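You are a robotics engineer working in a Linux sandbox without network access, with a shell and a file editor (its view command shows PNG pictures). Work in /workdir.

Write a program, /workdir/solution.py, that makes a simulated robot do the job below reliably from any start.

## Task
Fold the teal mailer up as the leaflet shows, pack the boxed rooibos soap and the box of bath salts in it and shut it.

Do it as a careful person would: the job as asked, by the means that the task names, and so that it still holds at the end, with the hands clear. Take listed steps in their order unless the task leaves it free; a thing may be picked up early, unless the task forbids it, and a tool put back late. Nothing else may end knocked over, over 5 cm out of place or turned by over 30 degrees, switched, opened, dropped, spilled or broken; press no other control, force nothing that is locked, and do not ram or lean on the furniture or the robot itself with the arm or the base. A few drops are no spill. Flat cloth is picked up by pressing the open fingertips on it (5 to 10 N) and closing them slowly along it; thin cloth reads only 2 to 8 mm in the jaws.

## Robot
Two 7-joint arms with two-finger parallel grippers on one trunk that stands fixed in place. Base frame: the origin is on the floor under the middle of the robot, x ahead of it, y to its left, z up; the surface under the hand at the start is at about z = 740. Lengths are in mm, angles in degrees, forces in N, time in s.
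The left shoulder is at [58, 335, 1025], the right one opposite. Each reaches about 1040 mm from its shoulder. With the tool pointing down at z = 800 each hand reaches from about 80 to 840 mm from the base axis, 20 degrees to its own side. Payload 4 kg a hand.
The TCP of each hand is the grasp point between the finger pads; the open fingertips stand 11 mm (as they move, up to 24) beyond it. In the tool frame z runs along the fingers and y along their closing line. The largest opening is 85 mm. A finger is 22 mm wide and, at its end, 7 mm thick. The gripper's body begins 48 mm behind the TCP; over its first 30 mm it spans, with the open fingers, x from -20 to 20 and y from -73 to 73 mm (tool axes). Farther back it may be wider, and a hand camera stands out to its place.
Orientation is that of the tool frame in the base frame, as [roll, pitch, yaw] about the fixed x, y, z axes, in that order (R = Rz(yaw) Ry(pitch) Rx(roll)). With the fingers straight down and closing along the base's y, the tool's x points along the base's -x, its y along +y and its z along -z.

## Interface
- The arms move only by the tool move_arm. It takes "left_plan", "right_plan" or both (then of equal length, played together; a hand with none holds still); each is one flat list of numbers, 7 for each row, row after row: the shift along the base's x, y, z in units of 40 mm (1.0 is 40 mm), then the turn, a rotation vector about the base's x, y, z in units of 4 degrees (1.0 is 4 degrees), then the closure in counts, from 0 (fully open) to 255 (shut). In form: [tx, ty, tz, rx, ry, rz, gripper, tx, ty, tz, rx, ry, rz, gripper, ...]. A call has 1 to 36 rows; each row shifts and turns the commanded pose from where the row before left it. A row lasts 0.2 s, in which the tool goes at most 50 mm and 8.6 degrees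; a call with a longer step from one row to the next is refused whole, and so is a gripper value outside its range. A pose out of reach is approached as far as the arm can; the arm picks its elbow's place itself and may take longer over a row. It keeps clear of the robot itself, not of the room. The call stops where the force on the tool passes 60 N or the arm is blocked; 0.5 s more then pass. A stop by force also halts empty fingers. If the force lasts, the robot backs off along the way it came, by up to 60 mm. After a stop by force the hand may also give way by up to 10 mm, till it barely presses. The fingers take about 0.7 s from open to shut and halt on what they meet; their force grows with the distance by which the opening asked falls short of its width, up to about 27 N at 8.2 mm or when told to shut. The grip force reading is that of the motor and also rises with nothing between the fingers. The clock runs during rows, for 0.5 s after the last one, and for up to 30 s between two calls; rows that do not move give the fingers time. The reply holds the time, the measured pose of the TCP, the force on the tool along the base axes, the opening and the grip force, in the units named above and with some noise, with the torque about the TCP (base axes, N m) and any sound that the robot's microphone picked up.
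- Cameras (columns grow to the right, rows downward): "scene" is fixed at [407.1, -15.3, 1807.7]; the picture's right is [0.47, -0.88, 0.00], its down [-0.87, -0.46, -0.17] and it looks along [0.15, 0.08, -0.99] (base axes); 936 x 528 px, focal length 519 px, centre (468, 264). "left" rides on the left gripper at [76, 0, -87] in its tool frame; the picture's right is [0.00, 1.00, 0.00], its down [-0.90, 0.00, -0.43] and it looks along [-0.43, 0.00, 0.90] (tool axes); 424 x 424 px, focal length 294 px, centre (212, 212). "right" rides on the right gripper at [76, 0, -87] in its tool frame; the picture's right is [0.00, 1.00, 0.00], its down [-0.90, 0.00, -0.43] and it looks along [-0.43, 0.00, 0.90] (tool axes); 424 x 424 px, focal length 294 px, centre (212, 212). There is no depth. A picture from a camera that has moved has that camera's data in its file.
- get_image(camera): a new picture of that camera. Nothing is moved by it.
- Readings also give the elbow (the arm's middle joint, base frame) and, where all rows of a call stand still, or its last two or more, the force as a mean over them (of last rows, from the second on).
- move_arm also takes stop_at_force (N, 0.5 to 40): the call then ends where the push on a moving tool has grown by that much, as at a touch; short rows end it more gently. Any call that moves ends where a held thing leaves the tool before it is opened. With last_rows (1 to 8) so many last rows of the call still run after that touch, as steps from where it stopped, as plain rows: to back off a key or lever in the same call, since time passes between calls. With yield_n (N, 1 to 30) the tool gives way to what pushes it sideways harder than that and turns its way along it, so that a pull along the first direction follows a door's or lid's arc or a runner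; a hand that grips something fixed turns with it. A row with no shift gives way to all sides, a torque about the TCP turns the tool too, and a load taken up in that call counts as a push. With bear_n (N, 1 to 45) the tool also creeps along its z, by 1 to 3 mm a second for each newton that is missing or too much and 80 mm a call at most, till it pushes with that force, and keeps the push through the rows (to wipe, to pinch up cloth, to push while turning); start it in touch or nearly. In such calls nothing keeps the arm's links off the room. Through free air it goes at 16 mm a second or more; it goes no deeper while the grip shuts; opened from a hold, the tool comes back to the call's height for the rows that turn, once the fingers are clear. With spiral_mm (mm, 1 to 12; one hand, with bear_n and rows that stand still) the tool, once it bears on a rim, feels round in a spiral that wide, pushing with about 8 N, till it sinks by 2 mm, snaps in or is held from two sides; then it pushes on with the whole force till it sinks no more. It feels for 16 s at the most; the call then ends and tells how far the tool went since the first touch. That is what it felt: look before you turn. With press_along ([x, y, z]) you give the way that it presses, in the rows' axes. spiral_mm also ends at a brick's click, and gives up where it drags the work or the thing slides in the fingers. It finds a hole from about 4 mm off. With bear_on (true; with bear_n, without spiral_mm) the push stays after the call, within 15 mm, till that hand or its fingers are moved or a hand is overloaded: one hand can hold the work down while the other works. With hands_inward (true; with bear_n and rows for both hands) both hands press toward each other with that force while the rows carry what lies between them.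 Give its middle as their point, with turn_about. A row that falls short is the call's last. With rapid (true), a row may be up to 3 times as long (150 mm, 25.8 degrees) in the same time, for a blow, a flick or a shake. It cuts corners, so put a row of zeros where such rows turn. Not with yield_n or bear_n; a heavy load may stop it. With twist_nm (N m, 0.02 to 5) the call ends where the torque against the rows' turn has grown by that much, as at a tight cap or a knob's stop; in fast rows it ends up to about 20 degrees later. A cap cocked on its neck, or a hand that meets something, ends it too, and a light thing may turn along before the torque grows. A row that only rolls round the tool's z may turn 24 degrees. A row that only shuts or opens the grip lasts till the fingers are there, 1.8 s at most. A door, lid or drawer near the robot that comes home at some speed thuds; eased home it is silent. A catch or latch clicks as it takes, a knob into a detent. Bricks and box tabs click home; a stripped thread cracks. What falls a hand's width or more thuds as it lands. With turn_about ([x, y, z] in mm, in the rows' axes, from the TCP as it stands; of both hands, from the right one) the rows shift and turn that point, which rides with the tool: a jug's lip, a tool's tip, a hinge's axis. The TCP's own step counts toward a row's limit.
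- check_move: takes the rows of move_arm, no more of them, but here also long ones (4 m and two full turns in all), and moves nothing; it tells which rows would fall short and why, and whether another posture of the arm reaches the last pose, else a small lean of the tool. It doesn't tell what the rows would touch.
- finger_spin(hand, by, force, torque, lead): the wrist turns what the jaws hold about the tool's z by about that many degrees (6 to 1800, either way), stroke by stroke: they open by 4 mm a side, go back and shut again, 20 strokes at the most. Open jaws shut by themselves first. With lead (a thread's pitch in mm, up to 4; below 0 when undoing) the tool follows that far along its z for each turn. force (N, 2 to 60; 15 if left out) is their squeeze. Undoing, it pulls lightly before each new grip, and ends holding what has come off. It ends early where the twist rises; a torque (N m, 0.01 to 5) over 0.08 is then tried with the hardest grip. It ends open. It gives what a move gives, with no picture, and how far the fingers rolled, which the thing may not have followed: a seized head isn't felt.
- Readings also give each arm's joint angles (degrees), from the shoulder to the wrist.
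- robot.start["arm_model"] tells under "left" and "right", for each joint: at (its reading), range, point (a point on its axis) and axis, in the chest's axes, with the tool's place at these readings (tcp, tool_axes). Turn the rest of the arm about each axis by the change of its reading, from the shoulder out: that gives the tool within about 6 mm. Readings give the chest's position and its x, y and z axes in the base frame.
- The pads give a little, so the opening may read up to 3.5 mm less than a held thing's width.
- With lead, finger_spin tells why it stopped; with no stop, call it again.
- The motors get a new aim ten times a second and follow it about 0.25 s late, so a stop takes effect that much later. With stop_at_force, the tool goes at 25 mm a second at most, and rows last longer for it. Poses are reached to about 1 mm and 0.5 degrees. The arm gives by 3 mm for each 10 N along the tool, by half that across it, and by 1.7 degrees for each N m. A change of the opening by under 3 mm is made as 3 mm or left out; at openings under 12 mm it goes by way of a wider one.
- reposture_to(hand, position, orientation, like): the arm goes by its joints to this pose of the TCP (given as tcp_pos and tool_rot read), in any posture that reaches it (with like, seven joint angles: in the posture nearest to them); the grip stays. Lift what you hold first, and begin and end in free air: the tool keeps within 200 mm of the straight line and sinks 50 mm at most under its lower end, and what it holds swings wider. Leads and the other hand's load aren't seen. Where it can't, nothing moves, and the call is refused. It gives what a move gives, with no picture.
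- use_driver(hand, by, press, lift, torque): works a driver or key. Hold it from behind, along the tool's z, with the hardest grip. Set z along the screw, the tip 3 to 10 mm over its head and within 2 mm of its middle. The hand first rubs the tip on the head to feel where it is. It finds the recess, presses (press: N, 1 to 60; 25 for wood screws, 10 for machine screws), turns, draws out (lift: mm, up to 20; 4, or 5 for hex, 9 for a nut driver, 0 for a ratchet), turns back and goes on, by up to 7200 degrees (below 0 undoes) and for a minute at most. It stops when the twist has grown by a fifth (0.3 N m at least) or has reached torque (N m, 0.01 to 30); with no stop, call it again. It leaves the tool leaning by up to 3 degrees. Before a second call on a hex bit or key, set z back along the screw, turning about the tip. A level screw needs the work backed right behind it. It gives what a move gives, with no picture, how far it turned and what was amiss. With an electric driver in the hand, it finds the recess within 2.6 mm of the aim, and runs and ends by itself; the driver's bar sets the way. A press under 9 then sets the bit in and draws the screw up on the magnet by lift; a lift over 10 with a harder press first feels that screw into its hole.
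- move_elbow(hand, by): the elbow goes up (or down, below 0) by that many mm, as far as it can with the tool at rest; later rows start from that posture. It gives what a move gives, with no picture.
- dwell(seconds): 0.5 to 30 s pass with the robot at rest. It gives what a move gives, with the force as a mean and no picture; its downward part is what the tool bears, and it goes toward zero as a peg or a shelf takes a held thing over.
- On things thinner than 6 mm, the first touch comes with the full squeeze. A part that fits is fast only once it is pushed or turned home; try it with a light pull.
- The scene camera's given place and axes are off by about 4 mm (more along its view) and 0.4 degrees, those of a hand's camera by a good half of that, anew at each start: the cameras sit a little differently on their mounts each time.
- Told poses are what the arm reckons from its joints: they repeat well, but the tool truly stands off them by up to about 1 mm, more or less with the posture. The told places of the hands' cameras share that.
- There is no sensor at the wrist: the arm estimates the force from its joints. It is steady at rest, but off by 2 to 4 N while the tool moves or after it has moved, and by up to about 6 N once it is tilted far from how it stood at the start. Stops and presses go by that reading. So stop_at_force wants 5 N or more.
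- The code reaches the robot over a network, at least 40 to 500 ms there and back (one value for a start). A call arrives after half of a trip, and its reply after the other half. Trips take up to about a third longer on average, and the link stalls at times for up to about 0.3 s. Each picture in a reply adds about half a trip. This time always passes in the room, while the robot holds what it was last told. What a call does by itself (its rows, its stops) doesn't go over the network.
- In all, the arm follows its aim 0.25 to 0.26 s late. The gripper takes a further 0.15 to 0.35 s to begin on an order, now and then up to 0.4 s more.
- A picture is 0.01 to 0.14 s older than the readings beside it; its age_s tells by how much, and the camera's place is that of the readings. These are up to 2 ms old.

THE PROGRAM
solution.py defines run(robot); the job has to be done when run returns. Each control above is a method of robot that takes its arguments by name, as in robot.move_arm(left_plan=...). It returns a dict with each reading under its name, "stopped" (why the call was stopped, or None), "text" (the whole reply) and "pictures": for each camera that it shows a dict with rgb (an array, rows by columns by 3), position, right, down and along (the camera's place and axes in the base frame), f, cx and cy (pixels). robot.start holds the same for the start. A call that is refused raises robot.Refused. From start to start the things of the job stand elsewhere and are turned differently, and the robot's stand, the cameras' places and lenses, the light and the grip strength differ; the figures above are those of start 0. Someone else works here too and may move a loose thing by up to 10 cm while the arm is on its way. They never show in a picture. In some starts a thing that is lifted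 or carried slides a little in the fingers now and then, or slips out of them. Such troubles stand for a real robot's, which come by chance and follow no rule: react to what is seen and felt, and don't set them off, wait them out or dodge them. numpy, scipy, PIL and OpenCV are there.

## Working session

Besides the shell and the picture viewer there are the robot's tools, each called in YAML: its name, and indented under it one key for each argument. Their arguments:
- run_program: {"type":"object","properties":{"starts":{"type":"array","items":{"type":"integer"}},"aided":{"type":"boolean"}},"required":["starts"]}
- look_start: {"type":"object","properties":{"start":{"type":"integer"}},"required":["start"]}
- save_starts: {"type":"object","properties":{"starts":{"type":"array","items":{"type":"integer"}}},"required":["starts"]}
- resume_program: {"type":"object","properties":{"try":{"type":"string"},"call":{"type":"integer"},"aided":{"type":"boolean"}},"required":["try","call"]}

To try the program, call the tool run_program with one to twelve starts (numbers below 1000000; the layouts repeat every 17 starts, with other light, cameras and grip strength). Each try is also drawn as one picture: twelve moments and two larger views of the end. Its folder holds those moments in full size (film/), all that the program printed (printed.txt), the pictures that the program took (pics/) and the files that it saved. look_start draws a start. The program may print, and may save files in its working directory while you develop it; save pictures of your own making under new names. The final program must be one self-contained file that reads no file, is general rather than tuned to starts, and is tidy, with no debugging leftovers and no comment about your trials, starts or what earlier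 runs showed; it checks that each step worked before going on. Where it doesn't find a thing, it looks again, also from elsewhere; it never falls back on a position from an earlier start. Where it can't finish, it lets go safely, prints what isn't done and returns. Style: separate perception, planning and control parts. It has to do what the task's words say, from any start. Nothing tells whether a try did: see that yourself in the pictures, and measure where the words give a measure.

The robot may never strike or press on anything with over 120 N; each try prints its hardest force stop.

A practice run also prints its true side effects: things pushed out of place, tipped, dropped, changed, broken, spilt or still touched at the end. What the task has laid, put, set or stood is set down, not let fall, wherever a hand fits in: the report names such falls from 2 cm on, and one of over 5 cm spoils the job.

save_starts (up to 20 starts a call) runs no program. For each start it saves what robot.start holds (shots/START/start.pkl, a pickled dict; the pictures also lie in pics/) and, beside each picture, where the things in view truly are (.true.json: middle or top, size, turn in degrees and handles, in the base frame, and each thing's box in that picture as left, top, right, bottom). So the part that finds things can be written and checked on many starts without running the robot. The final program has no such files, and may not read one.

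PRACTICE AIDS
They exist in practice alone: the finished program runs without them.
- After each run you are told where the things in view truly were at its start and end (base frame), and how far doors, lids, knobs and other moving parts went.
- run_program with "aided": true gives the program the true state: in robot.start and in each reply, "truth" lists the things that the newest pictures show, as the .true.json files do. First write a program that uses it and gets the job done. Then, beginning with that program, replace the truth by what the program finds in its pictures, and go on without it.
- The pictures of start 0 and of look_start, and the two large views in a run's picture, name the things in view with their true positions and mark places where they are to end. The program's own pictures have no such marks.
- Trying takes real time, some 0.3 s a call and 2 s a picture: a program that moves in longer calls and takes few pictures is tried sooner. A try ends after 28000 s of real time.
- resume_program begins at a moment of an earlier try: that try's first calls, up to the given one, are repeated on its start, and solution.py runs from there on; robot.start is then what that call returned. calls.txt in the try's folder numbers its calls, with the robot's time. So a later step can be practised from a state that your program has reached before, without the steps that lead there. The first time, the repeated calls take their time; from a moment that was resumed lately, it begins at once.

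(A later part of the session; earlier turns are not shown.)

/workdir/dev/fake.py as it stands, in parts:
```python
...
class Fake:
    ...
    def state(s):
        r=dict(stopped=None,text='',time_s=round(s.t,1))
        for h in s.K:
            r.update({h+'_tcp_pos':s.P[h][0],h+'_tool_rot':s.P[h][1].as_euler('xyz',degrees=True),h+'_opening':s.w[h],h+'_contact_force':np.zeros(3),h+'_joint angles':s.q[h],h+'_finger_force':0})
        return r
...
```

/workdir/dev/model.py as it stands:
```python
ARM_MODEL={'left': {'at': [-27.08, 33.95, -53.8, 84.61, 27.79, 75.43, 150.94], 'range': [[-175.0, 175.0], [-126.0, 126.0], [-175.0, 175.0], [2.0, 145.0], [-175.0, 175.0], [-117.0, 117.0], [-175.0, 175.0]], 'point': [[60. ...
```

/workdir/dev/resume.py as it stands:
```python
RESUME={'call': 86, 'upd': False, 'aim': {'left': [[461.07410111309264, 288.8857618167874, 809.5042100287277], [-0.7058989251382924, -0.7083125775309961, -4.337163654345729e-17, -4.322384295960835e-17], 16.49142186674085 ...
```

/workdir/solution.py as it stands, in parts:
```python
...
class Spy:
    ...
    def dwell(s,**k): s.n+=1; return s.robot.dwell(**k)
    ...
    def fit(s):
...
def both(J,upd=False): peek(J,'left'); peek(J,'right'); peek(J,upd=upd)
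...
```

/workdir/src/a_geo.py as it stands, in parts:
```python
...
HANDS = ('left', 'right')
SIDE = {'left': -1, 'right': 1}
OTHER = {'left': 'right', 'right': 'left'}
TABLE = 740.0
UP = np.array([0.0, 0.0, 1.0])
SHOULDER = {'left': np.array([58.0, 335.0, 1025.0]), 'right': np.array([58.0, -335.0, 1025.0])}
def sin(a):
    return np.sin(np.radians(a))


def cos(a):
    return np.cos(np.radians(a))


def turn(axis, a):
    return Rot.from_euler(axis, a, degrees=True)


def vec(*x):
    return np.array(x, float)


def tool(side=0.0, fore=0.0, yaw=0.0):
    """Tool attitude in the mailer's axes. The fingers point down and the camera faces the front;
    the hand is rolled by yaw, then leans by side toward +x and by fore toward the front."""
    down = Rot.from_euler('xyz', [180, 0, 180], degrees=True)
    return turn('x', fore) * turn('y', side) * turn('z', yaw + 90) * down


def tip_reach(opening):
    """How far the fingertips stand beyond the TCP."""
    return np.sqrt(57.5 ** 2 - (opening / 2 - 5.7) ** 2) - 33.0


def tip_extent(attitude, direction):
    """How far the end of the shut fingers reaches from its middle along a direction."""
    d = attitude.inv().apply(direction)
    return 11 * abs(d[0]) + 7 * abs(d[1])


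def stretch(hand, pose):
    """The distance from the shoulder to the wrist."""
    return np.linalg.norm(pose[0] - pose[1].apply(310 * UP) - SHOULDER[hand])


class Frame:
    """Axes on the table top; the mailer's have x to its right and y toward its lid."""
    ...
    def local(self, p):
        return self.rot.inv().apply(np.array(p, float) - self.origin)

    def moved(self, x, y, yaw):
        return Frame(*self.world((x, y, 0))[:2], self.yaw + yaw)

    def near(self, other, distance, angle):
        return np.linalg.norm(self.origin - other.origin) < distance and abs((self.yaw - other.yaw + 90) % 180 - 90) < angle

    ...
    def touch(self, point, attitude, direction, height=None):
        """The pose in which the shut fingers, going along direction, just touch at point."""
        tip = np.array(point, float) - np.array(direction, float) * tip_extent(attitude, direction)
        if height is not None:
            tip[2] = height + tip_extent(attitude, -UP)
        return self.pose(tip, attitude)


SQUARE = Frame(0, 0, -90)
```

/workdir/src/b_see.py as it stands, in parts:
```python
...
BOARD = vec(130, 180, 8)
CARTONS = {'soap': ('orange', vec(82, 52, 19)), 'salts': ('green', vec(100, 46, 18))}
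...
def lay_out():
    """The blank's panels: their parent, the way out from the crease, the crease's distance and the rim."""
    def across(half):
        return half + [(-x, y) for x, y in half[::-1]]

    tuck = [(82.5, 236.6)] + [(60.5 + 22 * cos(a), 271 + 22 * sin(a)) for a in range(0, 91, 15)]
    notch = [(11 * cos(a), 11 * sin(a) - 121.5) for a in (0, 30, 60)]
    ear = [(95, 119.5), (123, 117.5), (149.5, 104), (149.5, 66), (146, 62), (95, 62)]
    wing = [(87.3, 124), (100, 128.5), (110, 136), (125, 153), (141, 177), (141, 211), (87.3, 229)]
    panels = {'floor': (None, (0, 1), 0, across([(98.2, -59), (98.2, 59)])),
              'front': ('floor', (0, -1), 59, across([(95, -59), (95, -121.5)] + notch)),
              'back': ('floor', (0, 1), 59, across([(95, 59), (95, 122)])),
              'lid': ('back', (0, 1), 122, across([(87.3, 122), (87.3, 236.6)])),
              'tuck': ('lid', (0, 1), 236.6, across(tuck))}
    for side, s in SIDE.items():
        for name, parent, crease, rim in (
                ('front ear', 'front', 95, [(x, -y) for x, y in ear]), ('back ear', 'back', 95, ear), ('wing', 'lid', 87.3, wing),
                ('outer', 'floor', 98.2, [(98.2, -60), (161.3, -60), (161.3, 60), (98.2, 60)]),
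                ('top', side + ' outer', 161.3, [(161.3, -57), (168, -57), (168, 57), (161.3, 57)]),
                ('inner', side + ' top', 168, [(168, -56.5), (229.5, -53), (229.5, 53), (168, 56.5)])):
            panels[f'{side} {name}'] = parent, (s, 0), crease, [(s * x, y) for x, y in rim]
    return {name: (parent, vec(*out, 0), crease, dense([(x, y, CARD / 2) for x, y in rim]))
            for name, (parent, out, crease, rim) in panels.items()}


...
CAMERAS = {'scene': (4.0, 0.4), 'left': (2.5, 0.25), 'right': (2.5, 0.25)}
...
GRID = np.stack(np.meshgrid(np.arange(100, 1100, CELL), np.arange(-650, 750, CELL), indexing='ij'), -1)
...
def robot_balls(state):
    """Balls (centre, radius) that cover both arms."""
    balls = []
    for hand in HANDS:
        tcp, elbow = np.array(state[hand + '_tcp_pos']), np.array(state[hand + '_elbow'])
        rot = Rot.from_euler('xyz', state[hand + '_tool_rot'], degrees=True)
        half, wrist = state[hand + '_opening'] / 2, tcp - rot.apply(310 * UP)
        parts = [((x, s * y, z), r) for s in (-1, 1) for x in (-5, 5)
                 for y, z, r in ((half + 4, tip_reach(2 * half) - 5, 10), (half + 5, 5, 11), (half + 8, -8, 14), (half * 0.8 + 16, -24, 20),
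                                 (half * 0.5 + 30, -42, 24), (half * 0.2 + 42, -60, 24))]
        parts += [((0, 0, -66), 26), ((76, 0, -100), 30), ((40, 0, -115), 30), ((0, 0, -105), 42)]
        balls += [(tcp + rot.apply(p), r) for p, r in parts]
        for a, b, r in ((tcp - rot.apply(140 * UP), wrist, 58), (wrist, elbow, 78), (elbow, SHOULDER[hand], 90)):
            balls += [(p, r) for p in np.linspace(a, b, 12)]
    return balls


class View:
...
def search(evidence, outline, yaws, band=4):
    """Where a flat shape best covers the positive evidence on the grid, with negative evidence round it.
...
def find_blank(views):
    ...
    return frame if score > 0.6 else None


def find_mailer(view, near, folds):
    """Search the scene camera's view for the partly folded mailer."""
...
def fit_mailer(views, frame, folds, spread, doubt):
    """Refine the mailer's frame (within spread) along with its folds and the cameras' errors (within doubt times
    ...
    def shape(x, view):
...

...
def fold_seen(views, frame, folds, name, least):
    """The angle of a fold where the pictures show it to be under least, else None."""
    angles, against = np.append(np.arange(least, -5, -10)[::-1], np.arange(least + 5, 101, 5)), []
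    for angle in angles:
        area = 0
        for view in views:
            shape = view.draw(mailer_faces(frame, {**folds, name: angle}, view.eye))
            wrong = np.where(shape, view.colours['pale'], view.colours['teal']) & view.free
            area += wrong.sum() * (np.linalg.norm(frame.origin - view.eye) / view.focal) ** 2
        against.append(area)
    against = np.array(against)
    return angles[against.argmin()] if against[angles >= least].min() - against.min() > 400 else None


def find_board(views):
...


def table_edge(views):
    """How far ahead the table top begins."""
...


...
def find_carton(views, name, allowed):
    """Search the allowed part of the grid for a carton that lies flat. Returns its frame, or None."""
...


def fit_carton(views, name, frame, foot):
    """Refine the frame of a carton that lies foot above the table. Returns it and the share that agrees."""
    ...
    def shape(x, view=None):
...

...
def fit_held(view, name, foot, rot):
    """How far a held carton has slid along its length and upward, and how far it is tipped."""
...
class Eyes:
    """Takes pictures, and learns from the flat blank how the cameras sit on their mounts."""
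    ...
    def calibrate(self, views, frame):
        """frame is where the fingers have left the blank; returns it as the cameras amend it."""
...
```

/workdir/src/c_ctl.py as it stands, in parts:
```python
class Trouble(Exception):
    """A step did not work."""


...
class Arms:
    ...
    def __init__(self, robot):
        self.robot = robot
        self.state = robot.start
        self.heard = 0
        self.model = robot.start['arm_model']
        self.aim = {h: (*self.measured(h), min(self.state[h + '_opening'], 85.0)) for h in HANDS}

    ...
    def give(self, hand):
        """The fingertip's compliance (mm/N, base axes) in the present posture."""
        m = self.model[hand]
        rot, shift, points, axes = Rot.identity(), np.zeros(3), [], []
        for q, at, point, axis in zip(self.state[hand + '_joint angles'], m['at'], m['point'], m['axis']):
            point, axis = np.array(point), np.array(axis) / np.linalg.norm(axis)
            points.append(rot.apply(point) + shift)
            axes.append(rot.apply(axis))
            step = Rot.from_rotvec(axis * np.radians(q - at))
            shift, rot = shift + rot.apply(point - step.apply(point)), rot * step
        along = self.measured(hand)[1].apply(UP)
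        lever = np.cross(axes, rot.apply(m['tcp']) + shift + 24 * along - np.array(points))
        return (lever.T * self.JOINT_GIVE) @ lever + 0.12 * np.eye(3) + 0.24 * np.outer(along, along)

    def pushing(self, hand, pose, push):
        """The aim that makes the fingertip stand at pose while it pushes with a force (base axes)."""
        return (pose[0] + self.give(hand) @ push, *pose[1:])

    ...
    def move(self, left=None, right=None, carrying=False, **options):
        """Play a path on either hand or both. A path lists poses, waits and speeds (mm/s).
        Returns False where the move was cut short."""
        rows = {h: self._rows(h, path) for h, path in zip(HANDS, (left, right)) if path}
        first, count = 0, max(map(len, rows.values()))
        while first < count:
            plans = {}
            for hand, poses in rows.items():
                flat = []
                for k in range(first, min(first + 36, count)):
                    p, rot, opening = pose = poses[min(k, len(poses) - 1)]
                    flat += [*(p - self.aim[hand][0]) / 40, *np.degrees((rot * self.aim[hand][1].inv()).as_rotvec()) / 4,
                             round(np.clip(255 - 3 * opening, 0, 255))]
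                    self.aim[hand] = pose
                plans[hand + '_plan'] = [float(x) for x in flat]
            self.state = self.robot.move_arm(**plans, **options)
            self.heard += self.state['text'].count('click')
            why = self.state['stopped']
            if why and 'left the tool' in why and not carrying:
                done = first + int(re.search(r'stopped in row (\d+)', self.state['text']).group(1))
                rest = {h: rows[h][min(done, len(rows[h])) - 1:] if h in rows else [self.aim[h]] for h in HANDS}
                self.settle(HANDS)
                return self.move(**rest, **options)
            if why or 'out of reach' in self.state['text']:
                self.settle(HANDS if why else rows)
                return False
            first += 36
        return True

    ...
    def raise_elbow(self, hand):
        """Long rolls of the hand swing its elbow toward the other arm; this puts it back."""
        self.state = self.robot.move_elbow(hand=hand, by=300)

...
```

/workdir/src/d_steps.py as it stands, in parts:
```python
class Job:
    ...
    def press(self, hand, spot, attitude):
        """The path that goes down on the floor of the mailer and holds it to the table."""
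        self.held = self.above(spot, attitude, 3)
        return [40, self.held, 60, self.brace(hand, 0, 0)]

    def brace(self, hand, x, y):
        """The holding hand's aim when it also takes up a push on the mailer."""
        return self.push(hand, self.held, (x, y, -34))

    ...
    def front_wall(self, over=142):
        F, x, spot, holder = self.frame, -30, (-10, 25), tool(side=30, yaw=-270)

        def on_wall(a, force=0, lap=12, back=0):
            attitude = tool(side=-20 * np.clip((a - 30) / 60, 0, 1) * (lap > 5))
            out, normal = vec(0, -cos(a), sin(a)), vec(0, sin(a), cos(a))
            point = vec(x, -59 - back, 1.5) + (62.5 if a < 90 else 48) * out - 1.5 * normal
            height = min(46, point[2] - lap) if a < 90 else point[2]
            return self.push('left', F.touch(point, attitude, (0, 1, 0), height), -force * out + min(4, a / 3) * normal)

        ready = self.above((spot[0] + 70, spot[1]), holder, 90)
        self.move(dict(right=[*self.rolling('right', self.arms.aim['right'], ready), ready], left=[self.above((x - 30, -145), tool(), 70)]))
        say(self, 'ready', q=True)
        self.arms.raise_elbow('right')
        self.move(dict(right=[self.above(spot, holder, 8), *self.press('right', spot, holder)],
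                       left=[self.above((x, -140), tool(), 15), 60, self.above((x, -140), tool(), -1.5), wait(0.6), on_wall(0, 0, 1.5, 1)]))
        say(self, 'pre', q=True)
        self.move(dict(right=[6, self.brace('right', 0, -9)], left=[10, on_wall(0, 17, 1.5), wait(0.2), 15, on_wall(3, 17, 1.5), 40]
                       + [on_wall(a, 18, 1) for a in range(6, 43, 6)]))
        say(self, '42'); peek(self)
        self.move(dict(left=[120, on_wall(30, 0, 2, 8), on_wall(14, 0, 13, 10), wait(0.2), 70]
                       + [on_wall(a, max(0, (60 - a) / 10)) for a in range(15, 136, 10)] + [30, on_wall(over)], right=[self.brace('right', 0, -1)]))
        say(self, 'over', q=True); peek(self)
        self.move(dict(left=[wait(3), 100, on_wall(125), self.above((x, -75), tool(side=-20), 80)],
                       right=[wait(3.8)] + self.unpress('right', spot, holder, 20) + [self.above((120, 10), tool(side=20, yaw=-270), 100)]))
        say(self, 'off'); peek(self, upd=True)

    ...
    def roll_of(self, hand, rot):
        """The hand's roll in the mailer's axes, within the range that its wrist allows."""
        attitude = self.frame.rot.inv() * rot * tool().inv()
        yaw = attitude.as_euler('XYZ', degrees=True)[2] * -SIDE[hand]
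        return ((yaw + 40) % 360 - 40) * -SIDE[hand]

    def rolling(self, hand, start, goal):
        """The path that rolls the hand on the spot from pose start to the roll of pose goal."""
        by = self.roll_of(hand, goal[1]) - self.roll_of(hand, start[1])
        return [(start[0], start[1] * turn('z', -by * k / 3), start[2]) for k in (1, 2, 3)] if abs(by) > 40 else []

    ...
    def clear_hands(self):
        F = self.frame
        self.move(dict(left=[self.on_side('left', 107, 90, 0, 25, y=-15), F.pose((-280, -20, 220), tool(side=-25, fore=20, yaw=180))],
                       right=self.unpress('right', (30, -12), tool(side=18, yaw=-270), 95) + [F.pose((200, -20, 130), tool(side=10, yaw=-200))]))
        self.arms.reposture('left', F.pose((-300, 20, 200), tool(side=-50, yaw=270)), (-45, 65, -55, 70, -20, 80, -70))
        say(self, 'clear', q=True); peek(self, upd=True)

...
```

View /workdir/tmp/m.png

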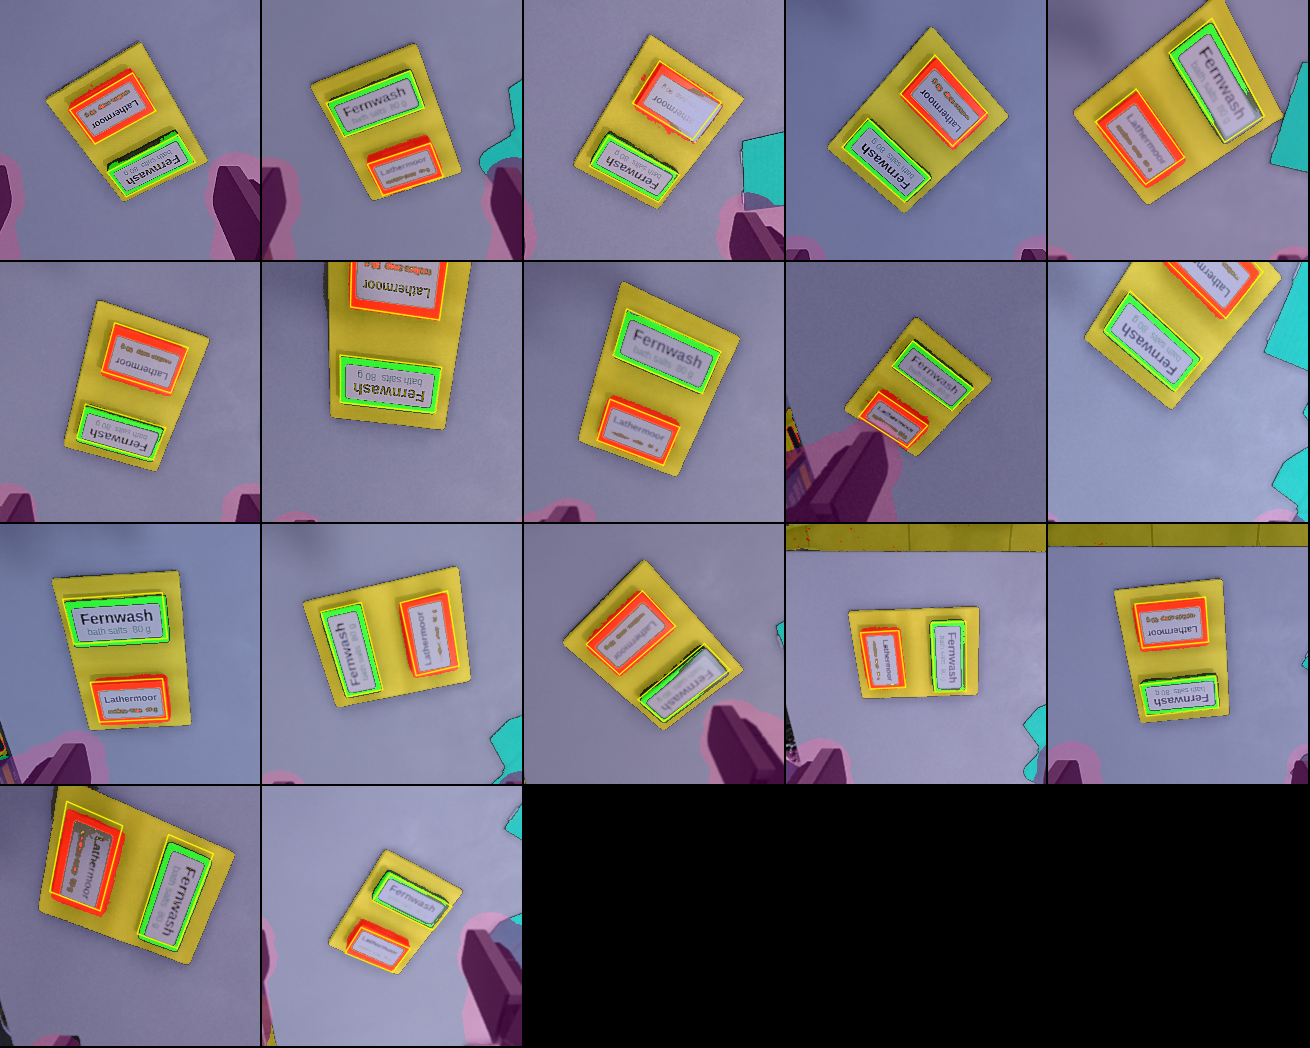

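```bash
cd /workdir && mv src/c_ctl.py src/d_steps.py old/src_pre/ && cat > src/c_plan.py <<'E'


# ---------------------------------------------------------------- planning

GRIP_OFFSET, GRIP_HEIGHT = 6.0, 6.0


def wait(seconds):
    return 'wait', seconds


def go(paths=(), **more):
    """An order to play a path on either hand or both. A path lists poses, waits and speeds (mm/s)."""
    return 'move', dict(paths, **more)


def elbow_up(hand):
    return 'raise_elbow', dict(hand=hand)


def work_place(board, edge, folding):
    """Where the mailer lies clear of the board and the table's edge, and within easy reach."""
    beside = board.origin[1] + abs(BOARD[0] * sin(board.yaw)) / 2 + abs(BOARD[1] * cos(board.yaw)) / 2
    if folding:
        return Frame(np.clip(edge + 125, 465, 500), max(beside + 255, 190), -90)
    return Frame(545, max(beside + 135, 130), -90)


class Planner:
    """Lays out the hands' paths for the mailer where it lies. A step yields its orders one by one, so that each is
    worked out from the arms' posture at that moment."""

    def __init__(self, arms):
        self.arms = arms
        self.frame = SQUARE
        self.leans = {}
        self.held = None

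    def push(self, hand, pose, force):
        return self.arms.pushing(hand, pose, self.frame.rot.apply(force))

    def shift(self, pose, by):
        return pose[0] + self.frame.rot.apply(by), *pose[1:]

    def above(self, spot, attitude, height):
        return self.frame.touch((*spot, 0), attitude, np.zeros(3), height)

    def press(self, hand, spot, attitude):
        """The path that goes down on the floor of the mailer and holds it to the table."""
        self.held = self.above(spot, attitude, 3)
        return [40, self.held, 60, self.brace(hand, 0, 0)]

    def brace(self, hand, x, y):
        """The holding hand's aim when it also takes up a push on the mailer."""
        return self.push(hand, self.held, (x, y, -34))

    def unpress(self, height):
        return [60, self.shift(self.held, UP), 220, self.shift(self.held, (height - 3) * UP)]

    def roll_of(self, hand, rot):
        """The hand's roll in the mailer's axes, within the range that its wrist allows."""
        attitude = self.frame.rot.inv() * rot * tool().inv()
        yaw = attitude.as_euler('XYZ', degrees=True)[2] * -SIDE[hand]
        return ((yaw + 40) % 360 - 40) * -SIDE[hand]

    def rolling(self, hand, start, goal):
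        """The path that rolls the hand on the spot from pose start to the roll of pose goal."""
        by = self.roll_of(hand, goal[1]) - self.roll_of(hand, start[1])
        return [(start[0], start[1] * turn('z', -by * k / 3), start[2]) for k in (1, 2, 3)] if abs(by) > 40 else []

    def toward(self, hand, goal):
        return [*self.rolling(hand, self.arms.aim[hand], goal), goal]

    def stand_aside(self, x, y):
        yield go({hand: [Frame(x, -s * y, -90).pose((0, 0, 240), tool(), 85)] for hand, s in SIDE.items()})

    # The flat blank is slid by a fingertip in each of two opposite inside corners.

    def corner(self, frame, hand, gap, height, force=0):
        (s, t), attitude = self.leans[hand]
        x = s * (149.5 + gap + tip_extent(attitude, vec(1, 0, 0)))
        y = t * (60 + gap + tip_extent(attitude, vec(0, 1, 0)))
        pose = frame.touch((x, y, 0), attitude, np.zeros(3), height)
        return self.arms.pushing(hand, pose, frame.rot.apply(force * vec(-s, -t * 0.7, -0.7)))

    def hover(self):
        F = self.frame
        for hand, s in SIDE.items():
            out = vec(s, -s if F.yaw > -90 else s)
            home = F.local(SHOULDER[hand])[:2] - out * (165, 70)
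            for lean in range(0, 44, 4):
                x, y = out * np.clip(out * lean * home / np.linalg.norm(home), -18, 4)
                self.leans[hand] = out, tool(side=x, fore=-y, yaw=-90 * s)
                if stretch(hand, self.corner(F, hand, 8, 110)) < 712:
                    break
        yield go({h: [self.corner(F, h, 8, 110)] for h in HANDS})

    def drag(self, goal):
        F, corner = self.frame, self.corner
        way = [Frame(*(F.origin + (goal.origin - F.origin) * k)[:2], F.yaw + (goal.yaw - F.yaw) * k) for k in np.linspace(0, 1, 7)]
        yield go({h: [corner(F, h, 8, 15), 40, corner(F, h, 8, -1.5)] for h in HANDS})
        yield go({h: [25, corner(F, h, 0, 0, 3.5), 60] + [corner(f, h, 0, 0, 3.5) for f in way[1:]] for h in HANDS})
        self.frame = goal
        yield go({h: [corner(goal, h, 6, 0), corner(goal, h, 8, 110)] for h in HANDS})

    # A flat panel is pushed at its edge till it rises at its crease; then a finger gets under it and bends it
    # well past its place, since the card springs back.

    def front_wall(self):
        F, x, spot, holder = self.frame, -30, (-10, 25), tool(side=30, yaw=-270)

        def on_wall(a, force=0, lap=12, back=0):
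            attitude = tool(side=-20 * np.clip((a - 30) / 60, 0, 1) * (lap > 5))
            out, normal = vec(0, -cos(a), sin(a)), vec(0, sin(a), cos(a))
            point = vec(x, -59 - back, 1.5) + (62.5 if a < 90 else 48) * out - 1.5 * normal
            height = min(46, point[2] - lap) if a < 90 else point[2]
            return self.push('left', F.touch(point, attitude, (0, 1, 0), height), -force * out + min(4, a / 3) * normal)

        yield go(right=self.toward('right', self.above((60, 25), holder, 90)), left=[self.above((x - 30, -145), tool(), 70)])
        yield elbow_up('right')
        yield go(right=[self.above(spot, holder, 8), *self.press('right', spot, holder)],
                 left=[self.above((x, -140), tool(), 15), 60, self.above((x, -140), tool(), -1.5), wait(0.6), on_wall(0, 0, 1.5, 1)])
        yield go(right=[6, self.brace('right', 0, -9)],
                 left=[10, on_wall(0, 17, 1.5), wait(0.2), 15, on_wall(3, 17, 1.5), 40, *[on_wall(a, 18, 1) for a in range(6, 43, 6)], wait(0.6)])
        yield go(right=[self.brace('right', 0, -1)],
                 left=[120, on_wall(30, 0, 2, 8), on_wall(14, 0, 13, 10), wait(0.2), 70,
                       *[on_wall(a, max(0, (60 - a) / 10)) for a in range(15, 136, 10)], 30, on_wall(142)])
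        yield go(left=[wait(3.6), 100, on_wall(125), self.above((x, -75), tool(side=-20), 80)],
                 right=[wait(4.4), *self.unpress(20), self.above((120, 10), tool(side=20, yaw=-270), 100)])

    def raise_lid(self):
        F, x, spot, holder = self.frame, -30, (-5, -22), tool(side=24, fore=20)
        worker, behind = tool(fore=9, yaw=25), (x, 313)

        def on_tuck(lid, force, lap):
            bend = lid + min(9, lid * 0.4)
            out = vec(0, cos(bend), sin(bend))
            point = vec(x, 122 + 114.6 * cos(lid), 1.5 + 114.6 * sin(lid)) + 56.4 * out
            point -= lap * (out if bend > 99 else vec(0, -sin(9), 1))
            return self.push('left', F.touch(point, worker, (0, -1, 0), max(0, point[2])), (0, -force, min(1, lid / 5) - 1))

        yield go(right=[*self.toward('right', self.above((80, -10), holder, 90)), self.above(spot, holder, 30), self.above(spot, holder, 8)],
                 left=[*self.toward('left', self.above((-120, -40), tool(side=-10), 110)), self.above((-110, 200), worker, 60),
                       self.above(behind, worker, 15), 50, self.above(behind, worker, -2)])
        yield go(right=[*self.press('right', spot, holder), wait(0.6), 10, self.brace('right', 0, 4)], left=[wait(0.8), 25, on_tuck(0, 10, 2.5)])
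        yield go(left=[12, on_tuck(1, 10, 2.5), 30, on_tuck(3, 9, 2.5), 70, *[on_tuck(a, 9 - a / 7, 2.5) for a in range(9, 40, 6)],
                       150, on_tuck(20, -8, 2.5), self.above(behind, worker, 35), self.above(behind, worker, 3)])
        yield go(left=[70, *[on_tuck(a, 6 - a / 10, 18) for a in range(8, 49, 8)],
                       130, *[on_tuck(a, 0, min(32, a - 38)) for a in range(58, 100, 10)], wait(1.2)])

    def back_wall(self):
        F, x = self.frame, -30

        def on_wall(a, r, force=0, lift=0):
            attitude = tool(side=-12, fore=-15 - 15 * np.clip((a - 50) / 60, 0, 1), yaw=180)
            out, normal = vec(0, cos(a), sin(a)), vec(0, -sin(a), cos(a))
            point = vec(x, 59, 1.5) + r * out - 1.5 * normal
            height = max(-1, point[2] - (1 if force else 7)) + lift
            return self.push('left', F.touch(point, attitude, (0, -1, 0), height), -force * out + min(3, a / 3) * normal)

        rolled = self.arms.aim['left'][0], F.rot * tool(fore=9, yaw=180), 0
        down = [F.touch((x, y, 0), tool(side=-8, fore=fore, yaw=180), (0, -1, 0), z)
                for y, z, fore in ((105, 105, -2), (98, 72, -12), (100, 48, -17), (108, 26, -17), (123, 14, -15))]
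        yield go(left=[rolled, 120, *down, 60, on_wall(0, 67, lift=5), 20, on_wall(0, 67, lift=-1)])
        yield go(left=[30, on_wall(0, 64.5, 14, -1), 12, on_wall(3, 64.5, 14), 40, *[on_wall(a, 64.5, 14) for a in range(7, 43, 7)],
                       100, on_wall(30, 74), on_wall(15, 76), on_wall(3, 74)],
                 right=[10, self.brace('right', 0, 8), wait(2), 40, self.brace('right', 0, 3)])
        yield go(left=[70, on_wall(12, 60), on_wall(28, 53), *[on_wall(a, 48) for a in range(45, 91, 15)]])
        yield go(left=[70, *[on_wall(a, 48) for a in range(105, 136, 15)], 30, on_wall(145, 48)])
        yield go(left=[wait(4), 100, on_wall(120, 48), on_wall(95, 48), self.above((x - 10, 125), tool(side=-20, fore=-20, yaw=180), 30),
                       220, self.above((-185, 125), tool(side=-40, fore=-5, yaw=195), 25)])

    def hands_up(self):
        """Leave the back wall's step so that it can be begun anew."""
        yield go(right=self.unpress(90), left=[self.above((-210, 40), tool(side=-15, yaw=195), 120)])

    def ear(self, hand, end):
        F, s = self.frame, SIDE[hand]
        t, wall = (1, 72) if end == 'back' else (-1, 78)
        attitude, along, inward = tool(side=50 * s, yaw=-205 * s), vec(0, t * cos(wall), sin(wall)), vec(0, -t * sin(wall), cos(wall))

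        def on_ear(a, gap=0):
            out, normal = vec(s * cos(a), 0, 0) + inward * sin(a), vec(-s * sin(a), 0, 0) + inward * cos(a)
            return F.touch(vec(95 * s, 59 * t, 1.5) + 38 * out - (1.5 + gap) * normal + (15 + 4 * sin(a)) * along, attitude, normal)

        yield go({hand: [self.above((185 * s, 90 * t), attitude, 15), on_ear(0, 14), 80, *map(on_ear, range(0, 141, 20)), 40, on_ear(152)]})
        yield go({hand: [wait(3.2), 120, *map(on_ear, (125, 100, 75)), 220, self.above((185 * s, 25 * t), attitude, 15)]})

    def swap(self):
        """The left hand takes over the holding; the right one goes out to its own side."""
        spot, attitude = (-30, -4), tool(side=-18, yaw=270)
        p, rot = self.arms.measured('right')
        out, ready = self.frame.pose((190, -10, 100), self.frame.rot.inv() * rot), self.above((190, -10), tool(side=25, yaw=-190), 95)
        yield go(right=[60, (p + UP, rot, 0), 220, (p + 95 * UP, rot, 0), out, *self.rolling('right', out, ready), ready],
                 left=[wait(1), self.above((-185, -10), tool(side=-25, yaw=230), 95), self.above(spot, attitude, 90)])
        yield elbow_up('left')
        yield go(left=[self.above(spot, attitude, 8), *self.press('left', spot, attitude)])

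    # A side is creased at its far end, pinched there and stood up, then rolled over the ears till its tabs click home.

    def crease_side(self, hand):
        F, s, holder = self.frame, SIDE[hand], OTHER[hand]

        def on_end(a, push=0, r=61.5, lift=0):
            lean = -a / 4
            out, normal = vec(s * cos(a), 0, sin(a)), vec(-s * sin(a), 0, cos(a))
            point = vec(168 * s, -3, 1.5 + min(1.5, a / 15)) + r * out - 1.5 * normal
            tip = point + 11 * vec(s * cos(lean), 0, -sin(lean)) - 2 * vec(s * sin(lean), 0, cos(lean))
            tip[2] = max(tip[2], -0.7) + lift
            return self.push(hand, F.pose(tip, tool(side=s * lean, yaw=-270 * s)), -push * out + min(1.5, a / 3) * normal)

        yield go({hand: [on_end(0, r=72, lift=60), on_end(0, r=72, lift=8), 20, on_end(0, r=72, lift=-1.5)]})
        yield go({hand: [25, on_end(0, 13, lift=-1.5), wait(0.2), 12, on_end(3, 13), 45, *[on_end(a, 13) for a in range(9, 59, 7)], wait(0.6)],
                  holder: [wait(0.2), 15, self.brace(holder, 6 * s, 0)]})
        yield go({hand: [100, on_end(45, r=68), on_end(25, r=90)], holder: [15, self.brace(holder, -2 * s, 0)]})

    def pinched(self, hand, outer, total, opening=0, pull=0, back=0):
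        """The hand on the inner wall, with the outer wall raised by outer and the inner one by total."""
        s = SIDE[hand]
        point = vec(98.2, 1.5) + 70 * vec(cos(outer), sin(outer)) + (40 + back) * vec(cos(total), sin(total))
        pose = self.frame.pose((s * point[0], -28, point[1]), tool(side=s * (90 - total), yaw=-180 * s), opening)
        return self.push(hand, pose, pull * vec(s * cos(outer), 0, sin(outer)))

    def pinch_side(self, hand):
        s, start = SIDE[hand], self.pinched(hand, 0, 50, 50)
        yield go({hand: [self.frame.pose((262 * s, -28, 45), tool(side=20 * s, yaw=-180 * s), 50), self.shift(start, (32 * s, 0, -7)),
                         70, self.shift(start, (2 * s, 0, -7)), *[self.pinched(hand, 0, 50, w) for w in (30, 14, 0)], wait(0.6)]})

    def unpinch_side(self, hand):
        s, start = SIDE[hand], self.pinched(hand, 0, 50, 50)
        yield go({hand: [start, wait(0.6), self.shift(start, (40 * s, 0, 10)), self.frame.pose((262 * s, -28, 70), tool(yaw=-200 * s))]})

    def raise_side(self, hand):
        def pinched(*args, **more):
            return self.pinched(hand, *args, **more)

        yield go({hand: [70, *[pinched(0, a, pull=7) for a in (55, 70, 85, 100)], wait(1)]})
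        yield go({hand: [70, *[pinched(a, 105, pull=2) for a in range(12, 85, 12)], wait(1.6)]})
        yield go({hand: [100, pinched(65, 100), pinched(50, 95), pinched(50, 95, 50), wait(0.4), 220, pinched(45, 85, 50, back=45)]})

    def clamp_ears(self):
        """The left hand leaves the floor and draws the front and back walls upright by their ears."""
        attitude = tool(yaw=270)

        def astride(a, force=0, lift=0):
            y, z = 59 + 51 * cos(a) - 42 * sin(a), 1.5 + 51 * sin(a) + 42 * cos(a)
            return self.push('left', self.frame.pose((-99, 0, z + lift), attitude, 2 * (y - 7)), -force * UP)

        p, rot = self.arms.measured('left')
        yield go(left=[60, (p + UP, rot, 0), 220, self.above((-30, -10), attitude, 90), astride(66, lift=25), 60, astride(66, lift=4), wait(0.4)])
        yield go(left=[20, astride(68, 3), astride(74, 4), wait(0.2), astride(80, 5), wait(0.2), astride(86, 6), wait(0.2), astride(92, 12), wait(0.4)])

    def on_side(self, hand, x, z, lean=0, opening=0, press=0, y=25):
        """The hand astride its side wall, with its outer fingertip's inner edge x from the mailer's middle."""
        s = SIDE[hand]
        attitude = tool(side=s * lean, fore=40, yaw=-180 * s)
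        across = attitude.apply((0, 1, 0))
        tip = vec(s * x, y, z) - across * np.sign(across[0]) * s * opening / 2
        return self.push(hand, self.frame.pose(tip, attitude, opening), -press * UP)

    def along_side(self, hand, *items):
        return go({hand: [self.on_side(hand, *item) if isinstance(item, list) else item for item in items]})

    def roll_side(self, hand):
        yield self.along_side(hand, [235, 105, 25, 85], [240, 48, 45, 85], 90, [165, 50, 45, 85], [135, 49, 45, 80])
        yield self.along_side(hand, 70, [115, 50, 45, 68], [101, 52, 40, 55], [100, 53, 25, 47])
        yield self.along_side(hand, 40, [100, 53, 12, 42], [100, 50, 0, 38], [100, 43, 0, 32], [100, 40, 0, 25], [100, 38, 0, 18],
                              [101, 28, 0, 16], [98, 28, 0, 6], wait(0.8))
        if hand == 'right':
            yield go(left=[60, self.shift(self.arms.aim['left'], 25 * UP)])

    def press_side(self, hand):
        yield self.along_side(hand, 25, [98, 16, 0, 6, 44], wait(0.6))

    def ease_side(self, hand):
        """Free a wall top that has caught on the front or back wall, and squeeze the side anew."""
        yield self.along_side(hand, 60, [98, 18, 0, 6, 10], [101, 18, 0, 30, 10], wait(0.6), 25, [101, 16, 0, 30, 44], wait(0.6),
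                              60, [101, 22, 0, 30], [98, 22, 0, 6], wait(0.8))

    def leave_side(self, hand):
        yield self.along_side(hand, 80, [98, 19, 0, 6], [102, 21, 0, 14], [107, 30, 0, 25])

    def slide(self, goal):
        """The left hand leaves the ears, and the right one slides the mailer to goal by its finished wall."""
        F, up = self.frame, tool(yaw=270)
        yield go(right=[self.on_side('right', 107, 32, 0, 25), self.on_side('right', 95, 32), wait(0.8)],
                 left=[F.pose((-99, -5, 80), up, 16), F.pose((-140, -20, 100), up)])
        self.frame = goal
        yield go(right=[80, self.on_side('right', 95, 32), wait(0.2), self.on_side('right', 107, 32, 0, 25), wait(0.4),
                        150, self.on_side('right', 107, 95, 0, 25, y=-20)], left=[goal.pose((-280, -3, 130), up, 85)])

    def hold_right(self):
        spot, attitude = (30, -12), tool(side=18, yaw=-270)
        yield go(right=[self.above((60, -20), tool(side=18, fore=10, yaw=-240), 100), self.above(spot, attitude, 90)])
        yield elbow_up('right')
        yield go(right=[self.above(spot, attitude, 8), *self.press('right', spot, attitude)])

    def clear_hands(self):
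        F = self.frame
        yield go(left=[self.on_side('left', 107, 90, 0, 25, y=-15), F.pose((-280, -20, 220), tool(side=-25, fore=20, yaw=180))],
                 right=[*self.unpress(95), F.pose((200, -20, 130), tool(side=10, yaw=-200))])
        yield 'reposture', dict(hand='left', pose=F.pose((-300, 20, 200), tool(side=-50, yaw=270)), like=(-45, 65, -55, 70, -20, 80, -70))

    # The cartons are taken across their width and laid side by side, across the mailer.

    def look_down(self, spot):
        yield go(right=self.toward('right', Frame(*spot[:2], -90).pose((0, 0, 200), tool(), 85)))

    def at_carton(self, carton, height, opening):
        """The right hand over a carton, rolled so that its camera keeps off the mailer's lid."""
        def cost(roll):
            camera = self.frame.local(carton.origin + (SQUARE.rot * tool(yaw=roll)).apply((90, 0, 0)))
            return abs(roll) + 300 * (camera[0] < 165 and -10 < camera[1] < 140)

        attitude = tool(yaw=min(np.arange(carton.yaw % 180 - 360, 20, 180), key=lambda roll: cost(roll) + 999 * (roll < -290)))
        spot = carton.origin + (SQUARE.rot * attitude).apply((GRIP_OFFSET, 0, 0))
        return Frame(*spot[:2], -90).pose((0, 0, height), attitude, opening)

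    def over_carton(self, carton):
        yield go(right=self.toward('right', self.at_carton(carton, 115, 85)))

    def feel_down(self, carton, width):
        """Go down beside the carton till the fingertips meet what it lies on."""
        yield go(right=[self.at_carton(carton, 50, width + 22), 100, self.at_carton(carton, 33, width + 22)])
        yield go(right=[self.at_carton(carton, -4, width + 22)], stop_at_force=7)

    def grasp(self, carton, foot, width):
        yield go(right=[60, self.at_carton(carton, foot + GRIP_HEIGHT, width + 22), self.at_carton(carton, foot + GRIP_HEIGHT, width - 4), wait(0.6)])

    def bring(self):
        """Carry the carton, low, to the mailer's side."""
        p, rot, grip = self.arms.aim['right']
        lifted, beside = (vec(*p[:2], TABLE + 46 + tip_reach(grip)), rot, grip), self.frame.pose((205, -30, 46), tool(), grip)
        half = (lifted[0] + beside[0]) / 2, rot * turn('z', self.roll_of('right', rot) / 2), grip
        yield go(right=[100, lifted, 180, half, beside], carrying=True)

    def inside(self, x, y, z, opening):
        return self.frame.pose((x, y - GRIP_OFFSET, z), tool(side=-4 * np.sign(x)), opening)

    def over_mailer(self, x, y):
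        grip = self.arms.aim['right'][2]
        yield go(right=[180, self.frame.pose((190, -25, 90), tool(), grip), self.inside(x, y - 11, 90, grip), self.inside(x, y, 84, grip)], carrying=True)

    def lower(self, x, y):
        grip = self.arms.aim['right'][2]
        yield go(right=[self.inside(x, y, 84, grip), self.inside(x, y, 4, grip)], stop_at_force=6, carrying=True)

    def back_out(self, x, y, opening):
        z = self.frame.local(self.arms.tip('right'))[2] + 1.5
        yield go(right=[self.inside(x, y, z, opening), wait(0.6), 100, self.inside(x, y, z + 20, opening), 220, self.inside(x, y, 100, opening)])

    def leave_mailer(self):
        yield go(right=[self.frame.pose((200, -25, 110), tool(), 85)])

    # One hand holds the upright lid by its tuck flap while the other folds a wing; then the lid is drawn shut.

    def on_lid(self, lid, u, x=0, front=0):
        return vec(x, 60, 64.5) + u * vec(0, cos(lid), sin(lid)) + front * vec(0, -sin(lid), cos(lid))

    def at_tuck(self, hand, bend, opening=0, x=47, press=0):
        s = SIDE[hand]
        tip = self.on_lid(86, 114.6 + 26 * cos(bend), s * x, 26 * sin(bend))
        return self.push(hand, self.frame.pose(tip, tool(side=85 * s, fore=bend - 4, yaw=-270 * s), opening), -press * UP)

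    def at_wing(self, hand, a, out=0):
        s = SIDE[hand]
        x, front = 87.3 + 38 * cos(a) + 1.5 * sin(a) + out, 38 * sin(a) - 1.5 * cos(a) - 6.5 * (a < 90)
        opening = max(20, front + np.interp(a, (100, 150), (22, 1.5))) if a < 150 else front + 1.5
        return self.frame.pose(self.on_lid(86, 72, s * x, front - opening / 2), tool(side=80 * s, fore=-4, yaw=-270 * s), opening)

    def turn_to_tuck(self):
        ready, out = self.at_tuck('right', 0, 60, 150), self.frame.pose((190, -30, 150), tool(side=20), 60)
        yield go(right=[out, *self.rolling('right', out, ready), ready], left=[self.at_wing('left', -35, 70)])

    def pinch_tuck(self, hand, bend, opening):
        yield go({hand: [self.at_tuck(hand, bend, opening, 160), 120, *[self.at_tuck(hand, bend, w) for w in (opening, opening / 2, 0)], wait(0.6)]})

    def unpinch_tuck(self, hand, bend, x):
        return [self.at_tuck(hand, bend), self.at_tuck(hand, bend, 25), wait(0.4), self.at_tuck(hand, bend, 25, x)]

    def leave_tuck(self, hand, bend):
        yield go({hand: self.unpinch_tuck(hand, bend, 160)})

    def bend_tuck(self):
        yield go(right=[*[self.at_tuck('right', b, press=8) for b in range(0, 97, 8)], wait(0.6)])
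        yield go(right=[self.at_tuck('right', b, press=8) for b in range(90, 49, -8)])

    def pass_tuck(self):
        yield go(left=[self.at_tuck('left', 50, press=8)], right=self.unpinch_tuck('right', 50, 180))

    def wing(self, hand):
        def at(*angles):
            return [self.at_wing(hand, a) for a in angles]

        yield go({hand: [self.at_wing(hand, -35, 70), self.at_wing(hand, -35, 8), 70, *at(*range(0, 91, 15))]})
        yield go({hand: [60, *at(105, 120, 130, 140, 150, 160), wait(1.2)]})
        yield go({hand: [wait(2.4), 80, *at(145, 130, 115, 100, 85), 220, self.at_wing(hand, 85, 85)]})

    def behind(self, y, out=0):
        return self.frame.touch((55 + out, y, 45 + out / 2), tool(side=50, fore=-18, yaw=-180), (0, -1, 0))

    def on_top(self, lid, fore, lift=0):
        return self.frame.pose(self.on_lid(lid, 92, 40, -1.5 - lift) - 35 * vec(0, cos(fore), sin(fore)), tool(fore=fore, yaw=90), 70)

    def shut_lid(self):
        F = self.frame

        def on_corner(lid, bend, r=30, slack=0):
            upper = self.on_lid(lid, 86, 40, -1.5)
            lower = self.on_lid(lid, 114.6 + r * cos(bend) + 1.5 * sin(bend), 40, r * sin(bend) - 1.5 * cos(bend))
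            fore = max(np.degrees(np.arctan2(upper[2] - lower[2], upper[1] - lower[1])), -3)
            across = vec(0, cos(fore), sin(fore))
            lower = lower + 6.5 * across * (lid + bend < 175)
            opening = (upper - lower) @ across + slack
            return F.pose(lower + across * opening / 2, tool(fore=fore, yaw=90), opening)

        first, up = on_corner(86, 50, 46, 15), F.pose((-130, 20, 260), tool(side=-45, yaw=270), 25)
        yield go(right=[self.behind(85, 130), self.behind(78), 40, self.behind(59.5)], left=[wait(2), *self.unpinch_tuck('left', 50, 130)])
        yield go(left=[up, *self.rolling('left', up, first), self.shift(first, 45 * UP), 100, self.shift(first, 10 * UP)])
        yield go(left=[50, *[on_corner(*p) for p in ((88, 51, 46, 12), (98, 54, 46, 8), (110, 58, 46, 4), (120, 64, 46, 2), (126, 72, 45),
                                                     (131, 82, 44), (135, 94, 41), (139, 106, 37), (142, 115, 34), (146, 120, 31))], wait(0.6)])
        yield go(left=[50, on_corner(153, 120), on_corner(162, 116, 28)])
        yield go(left=[60, self.on_top(162, 30), self.on_top(170, 20), 30, self.on_top(181.5, 12), wait(1)])
        yield go(left=[60, self.on_top(180, 12, 10), 220, self.on_top(180, 12, 110)], right=[wait(1), self.behind(80), self.behind(85, 130)])
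E
cat > src/d_ctl.py <<'E'


# ---------------------------------------------------------------- control

class Trouble(Exception):
    """A step did not work."""


class Slipped(Exception):
    """The carton has left the fingers."""


def attempts(complaint, count=3):
    yield from range(count)
    raise Trouble(complaint)


class Arms:
    """Carries out the planner's orders and keeps track of what the arms were told."""

    JOINT_GIVE = np.array([0.72, 0.72, 1.0, 1.0, 2.7, 2.7, 2.7]) * 1e-6

    def __init__(self, robot):
        self.robot = robot
        self.state = robot.start
        self.model = robot.start['arm_model']
        self.aim = {hand: (*self.measured(hand), min(self.opening(hand), 85.0)) for hand in HANDS}
        self.clicks = 0
        self.unsure = set()

    def measured(self, hand):
        return np.array(self.state[hand + '_tcp_pos']), Rot.from_euler('xyz', self.state[hand + '_tool_rot'], degrees=True)

    def opening(self, hand):
        return self.state[hand + '_opening']

    def tip(self, hand):
        p, rot = self.measured(hand)
        return p + rot.apply(tip_reach(self.opening(hand)) * UP)

    def holds(self, hand):
        return self.opening(hand) > self.aim[hand][2] + 1.3

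    def give(self, hand):
        """The fingertip's compliance (mm/N, base axes) in the present posture."""
        model = self.model[hand]
        rot, shift, points, axes = Rot.identity(), np.zeros(3), [], []
        for q, at, point, axis in zip(self.state[hand + '_joint angles'], model['at'], model['point'], model['axis']):
            point, axis = np.array(point), np.array(axis) / np.linalg.norm(axis)
            points.append(rot.apply(point) + shift)
            axes.append(rot.apply(axis))
            step = Rot.from_rotvec(axis * np.radians(q - at))
            shift, rot = shift + rot.apply(point - step.apply(point)), rot * step
        along = self.measured(hand)[1].apply(UP)
        lever = np.cross(axes, rot.apply(model['tcp']) + shift + 24 * along - np.array(points))
        return (lever.T * self.JOINT_GIVE) @ lever + 0.12 * np.eye(3) + 0.24 * np.outer(along, along)

    def pushing(self, hand, pose, force):
        """The aim that makes the fingertip stand at pose while it pushes with a force (base axes)."""
        return pose[0] + self.give(hand) @ force, *pose[1:]

    def play(self, step):
        for action, arguments in step:
            getattr(self, action)(**arguments)

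    def rows(self, hand, path):
        last, speed, rows = self.aim[hand], 220.0, []
        for item in path:
            if np.isscalar(item):
                speed = item
            elif isinstance(item[0], str):
                rows += [last] * round(item[1] / 0.2)
            else:
                step, spin = item[0] - last[0], (item[1] * last[1].inv()).as_rotvec()
                roll = np.linalg.norm(step) < 1e-6 and np.linalg.norm(np.cross(spin, last[1].apply(UP))) < 1e-6
                need = max(np.linalg.norm(step) / (speed * 0.2), np.degrees(np.linalg.norm(spin)) / (23 if roll else 8.4))
                n = max(1, int(np.ceil(need - 1e-3)))
                rows += [(last[0] + step * k / n, Rot.from_rotvec(spin * k / n) * last[1], item[2]) for k in range(1, n + 1)]
                last = item
        return rows

    def move(self, left=None, right=None, carrying=False, **options):
        rows = {hand: self.rows(hand, path) for hand, path in zip(HANDS, (left, right)) if path}
        count = max(map(len, rows.values()))
        for first in range(0, count, 36):
            plans = {hand + '_plan': [] for hand in rows}
            for hand, poses in rows.items():
                for k in range(first, min(first + 36, count)):
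                    (p, rot, opening), (was, was_rot, _) = poses[min(k, len(poses) - 1)], self.aim[hand]
                    row = *(p - was) / 40, *np.degrees((rot * was_rot.inv()).as_rotvec()) / 4, round(np.clip(255 - 3 * opening, 0, 255))
                    plans[hand + '_plan'] += map(float, row)
                    self.aim[hand] = p, rot, opening
            self.state = self.robot.move_arm(**plans, **options)
            text, why = self.state['text'], self.state['stopped']
            self.clicks += text.count('click')
            short = re.findall(r'(left|right) hand out of reach.*', text)
            if why or short:
                self.settle(HANDS if why else short)
            if max(map(float, re.findall(r'short by ([\d.]+) mm', text)), default=0) > 12:
                raise Trouble('a hand cannot reach its place')
            if why and 'left the tool' in why:
                if carrying:
                    raise Slipped
                done = first + int(re.search(r'stopped in row (\d+)', text).group(1))
                return self.move(**{hand: rows[hand][min(done, len(rows[hand])) - 1:] for hand in rows}, **options)
            if why and 'as was asked' in why:
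                return
            if why:
                raise Trouble(why)

    def settle(self, hands):
        """After a stop, the arms aim at about where they are."""
        self.unsure.update(hands)
        for hand in hands:
            self.aim[hand] = *self.measured(hand), self.aim[hand][2]

    def anchor(self):
        """With the hands in free air, make sure again of what they aim at."""
        for hand in sorted(self.unsure):
            self.reposture(hand, self.aim[hand], self.state[hand + '_joint angles'])

    def reposture(self, hand, pose, like):
        self.state = self.robot.reposture_to(hand=hand, position=[float(x) for x in pose[0]], like=[float(q) for q in like],
                                             orientation=[float(a) for a in pose[1].as_euler('xyz', degrees=True)])
        self.aim[hand] = *pose[:2], self.aim[hand][2]
        self.unsure.discard(hand)

    def raise_elbow(self, hand):
        """Long rolls of the hand swing its elbow toward the other arm; this puts it back."""
        try:
            self.state = self.robot.move_elbow(hand=hand, by=300)
        except self.robot.Refused:
            pass

    def let_go(self):
        """Set down a carton that is still held, open the fingers and lift both hands clear."""
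        self.settle(HANDS)

        def lifted(hand, by, wider=0):
            return self.measured(hand)[0] + by * UP, self.aim[hand][1], min(85, self.opening(hand) + wider)

        steps = [lambda: self.move(right=[(*lifted('right', -120)[:2], self.aim['right'][2])], stop_at_force=6)] \
            if self.holds('right') and self.opening('right') > 35 else []
        steps.append(lambda: self.move(**{hand: [lifted(hand, 1, 16), wait(0.8)] for hand in HANDS}))
        steps += [lambda hand=hand: self.move(**{hand: [lifted(hand, 130)]}, stop_at_force=15) for hand in HANDS]
        for step in steps:
            try:
                step()
            except (Trouble, self.robot.Refused):
                pass


class Job:
    """Does the steps in their order, and looks or feels whether each one has worked."""

    def __init__(self, robot):
        self.robot = robot
        self.arms = Arms(robot)
        self.eyes = Eyes(robot)
        self.plan = Planner(self.arms)
        self.play = self.arms.play
        self.folds = {}
        self.board = self.edge = None

    def stages(self):
        return [('lay the blank straight', self.place_blank), ('fold the front wall', self.front_wall), ('fold the back wall', self.back_wall),
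                ('fold the ears', self.ears), ('fold the right side', self.right_side), ('fold the left side', self.left_side),
                ('pack the soap', lambda: self.pack('soap', -30)), ('pack the bath salts', lambda: self.pack('salts', 32)),
                ('fold the wings and the tuck flap', self.lid_flaps), ('shut the lid', self.shut)]

    def look(self, *cameras):
        return self.eyes.look(self.arms.state, cameras or CAMERAS)

    def locate(self, views, spread=(3, 3, 1)):
        """Bring the mailer's frame up to date, searching for it where it has moved."""
        frame, share = fit_mailer(views, self.plan.frame, self.folds, spread, self.eyes.doubt)
        if share < 0.6:
            other, better = fit_mailer(views, find_mailer(views[0], frame, self.folds), self.folds, (10, 10, 4), self.eyes.doubt)
            if better > share + 0.15:
                frame, share = other, better
        if share > 0.4:
            self.plan.frame = frame

    def stands(self, folds, *cameras):
        """Look whether these folds have kept about these angles. Returns those that have not."""
        views = self.look('scene', *cameras)
        self.folds.update(folds)
        low = {name: fold_seen(views, self.plan.frame, self.folds, name, 0.65 * angle) for name, angle in folds.items()}
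        low = {name: angle for name, angle in low.items() if angle is not None}
        self.folds.update(low)
        self.locate(views)
        return low

    def survey(self):
        views = self.eyes.views(self.robot.start['pictures'], self.arms.state)
        for k in attempts('the blank or the board is not in sight'):
            blank, self.board, self.edge = find_blank(views), find_board(views), table_edge(views)
            if blank and self.board:
                self.plan.frame = fit_mailer(views, blank, {}, (20, 20, 6), 1)[0]
                return
            self.play(self.plan.stand_aside(420 + 100 * k, 450 - 250 * k))
            views = self.look()

    def blank_seen(self):
        views = self.look()
        blank = find_blank(views)
        if not blank:
            raise Trouble('the blank is out of sight')
        self.board = find_board(views) or self.board
        return views, fit_mailer(views, blank, {}, (20, 20, 6), 1)[0]

    def place_blank(self):
        self.survey()
        for _ in attempts('the blank does not come to lie straight', 5):
            self.play(self.plan.hover())
            expected, self.plan.frame = self.plan.frame, self.blank_seen()[1]
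            if not self.plan.frame.near(expected, 25, 8):
                continue
            goal = work_place(self.board, self.edge, True)
            self.play(self.plan.drag(goal))
            views, self.plan.frame = self.blank_seen()
            if self.plan.frame.near(goal, 8, 2):
                self.plan.frame = self.eyes.calibrate(views, goal)
                return

    def front_wall(self):
        for _ in attempts('the front wall does not stay up'):
            self.play(self.plan.front_wall())
            if not self.stands({'front': 76}, 'left'):
                return

    def back_wall(self):
        for _ in attempts('the back wall does not stay up'):
            self.play(self.plan.raise_lid())
            self.play(self.plan.back_wall())
            if not self.stands({'back': 72}, 'left'):
                return
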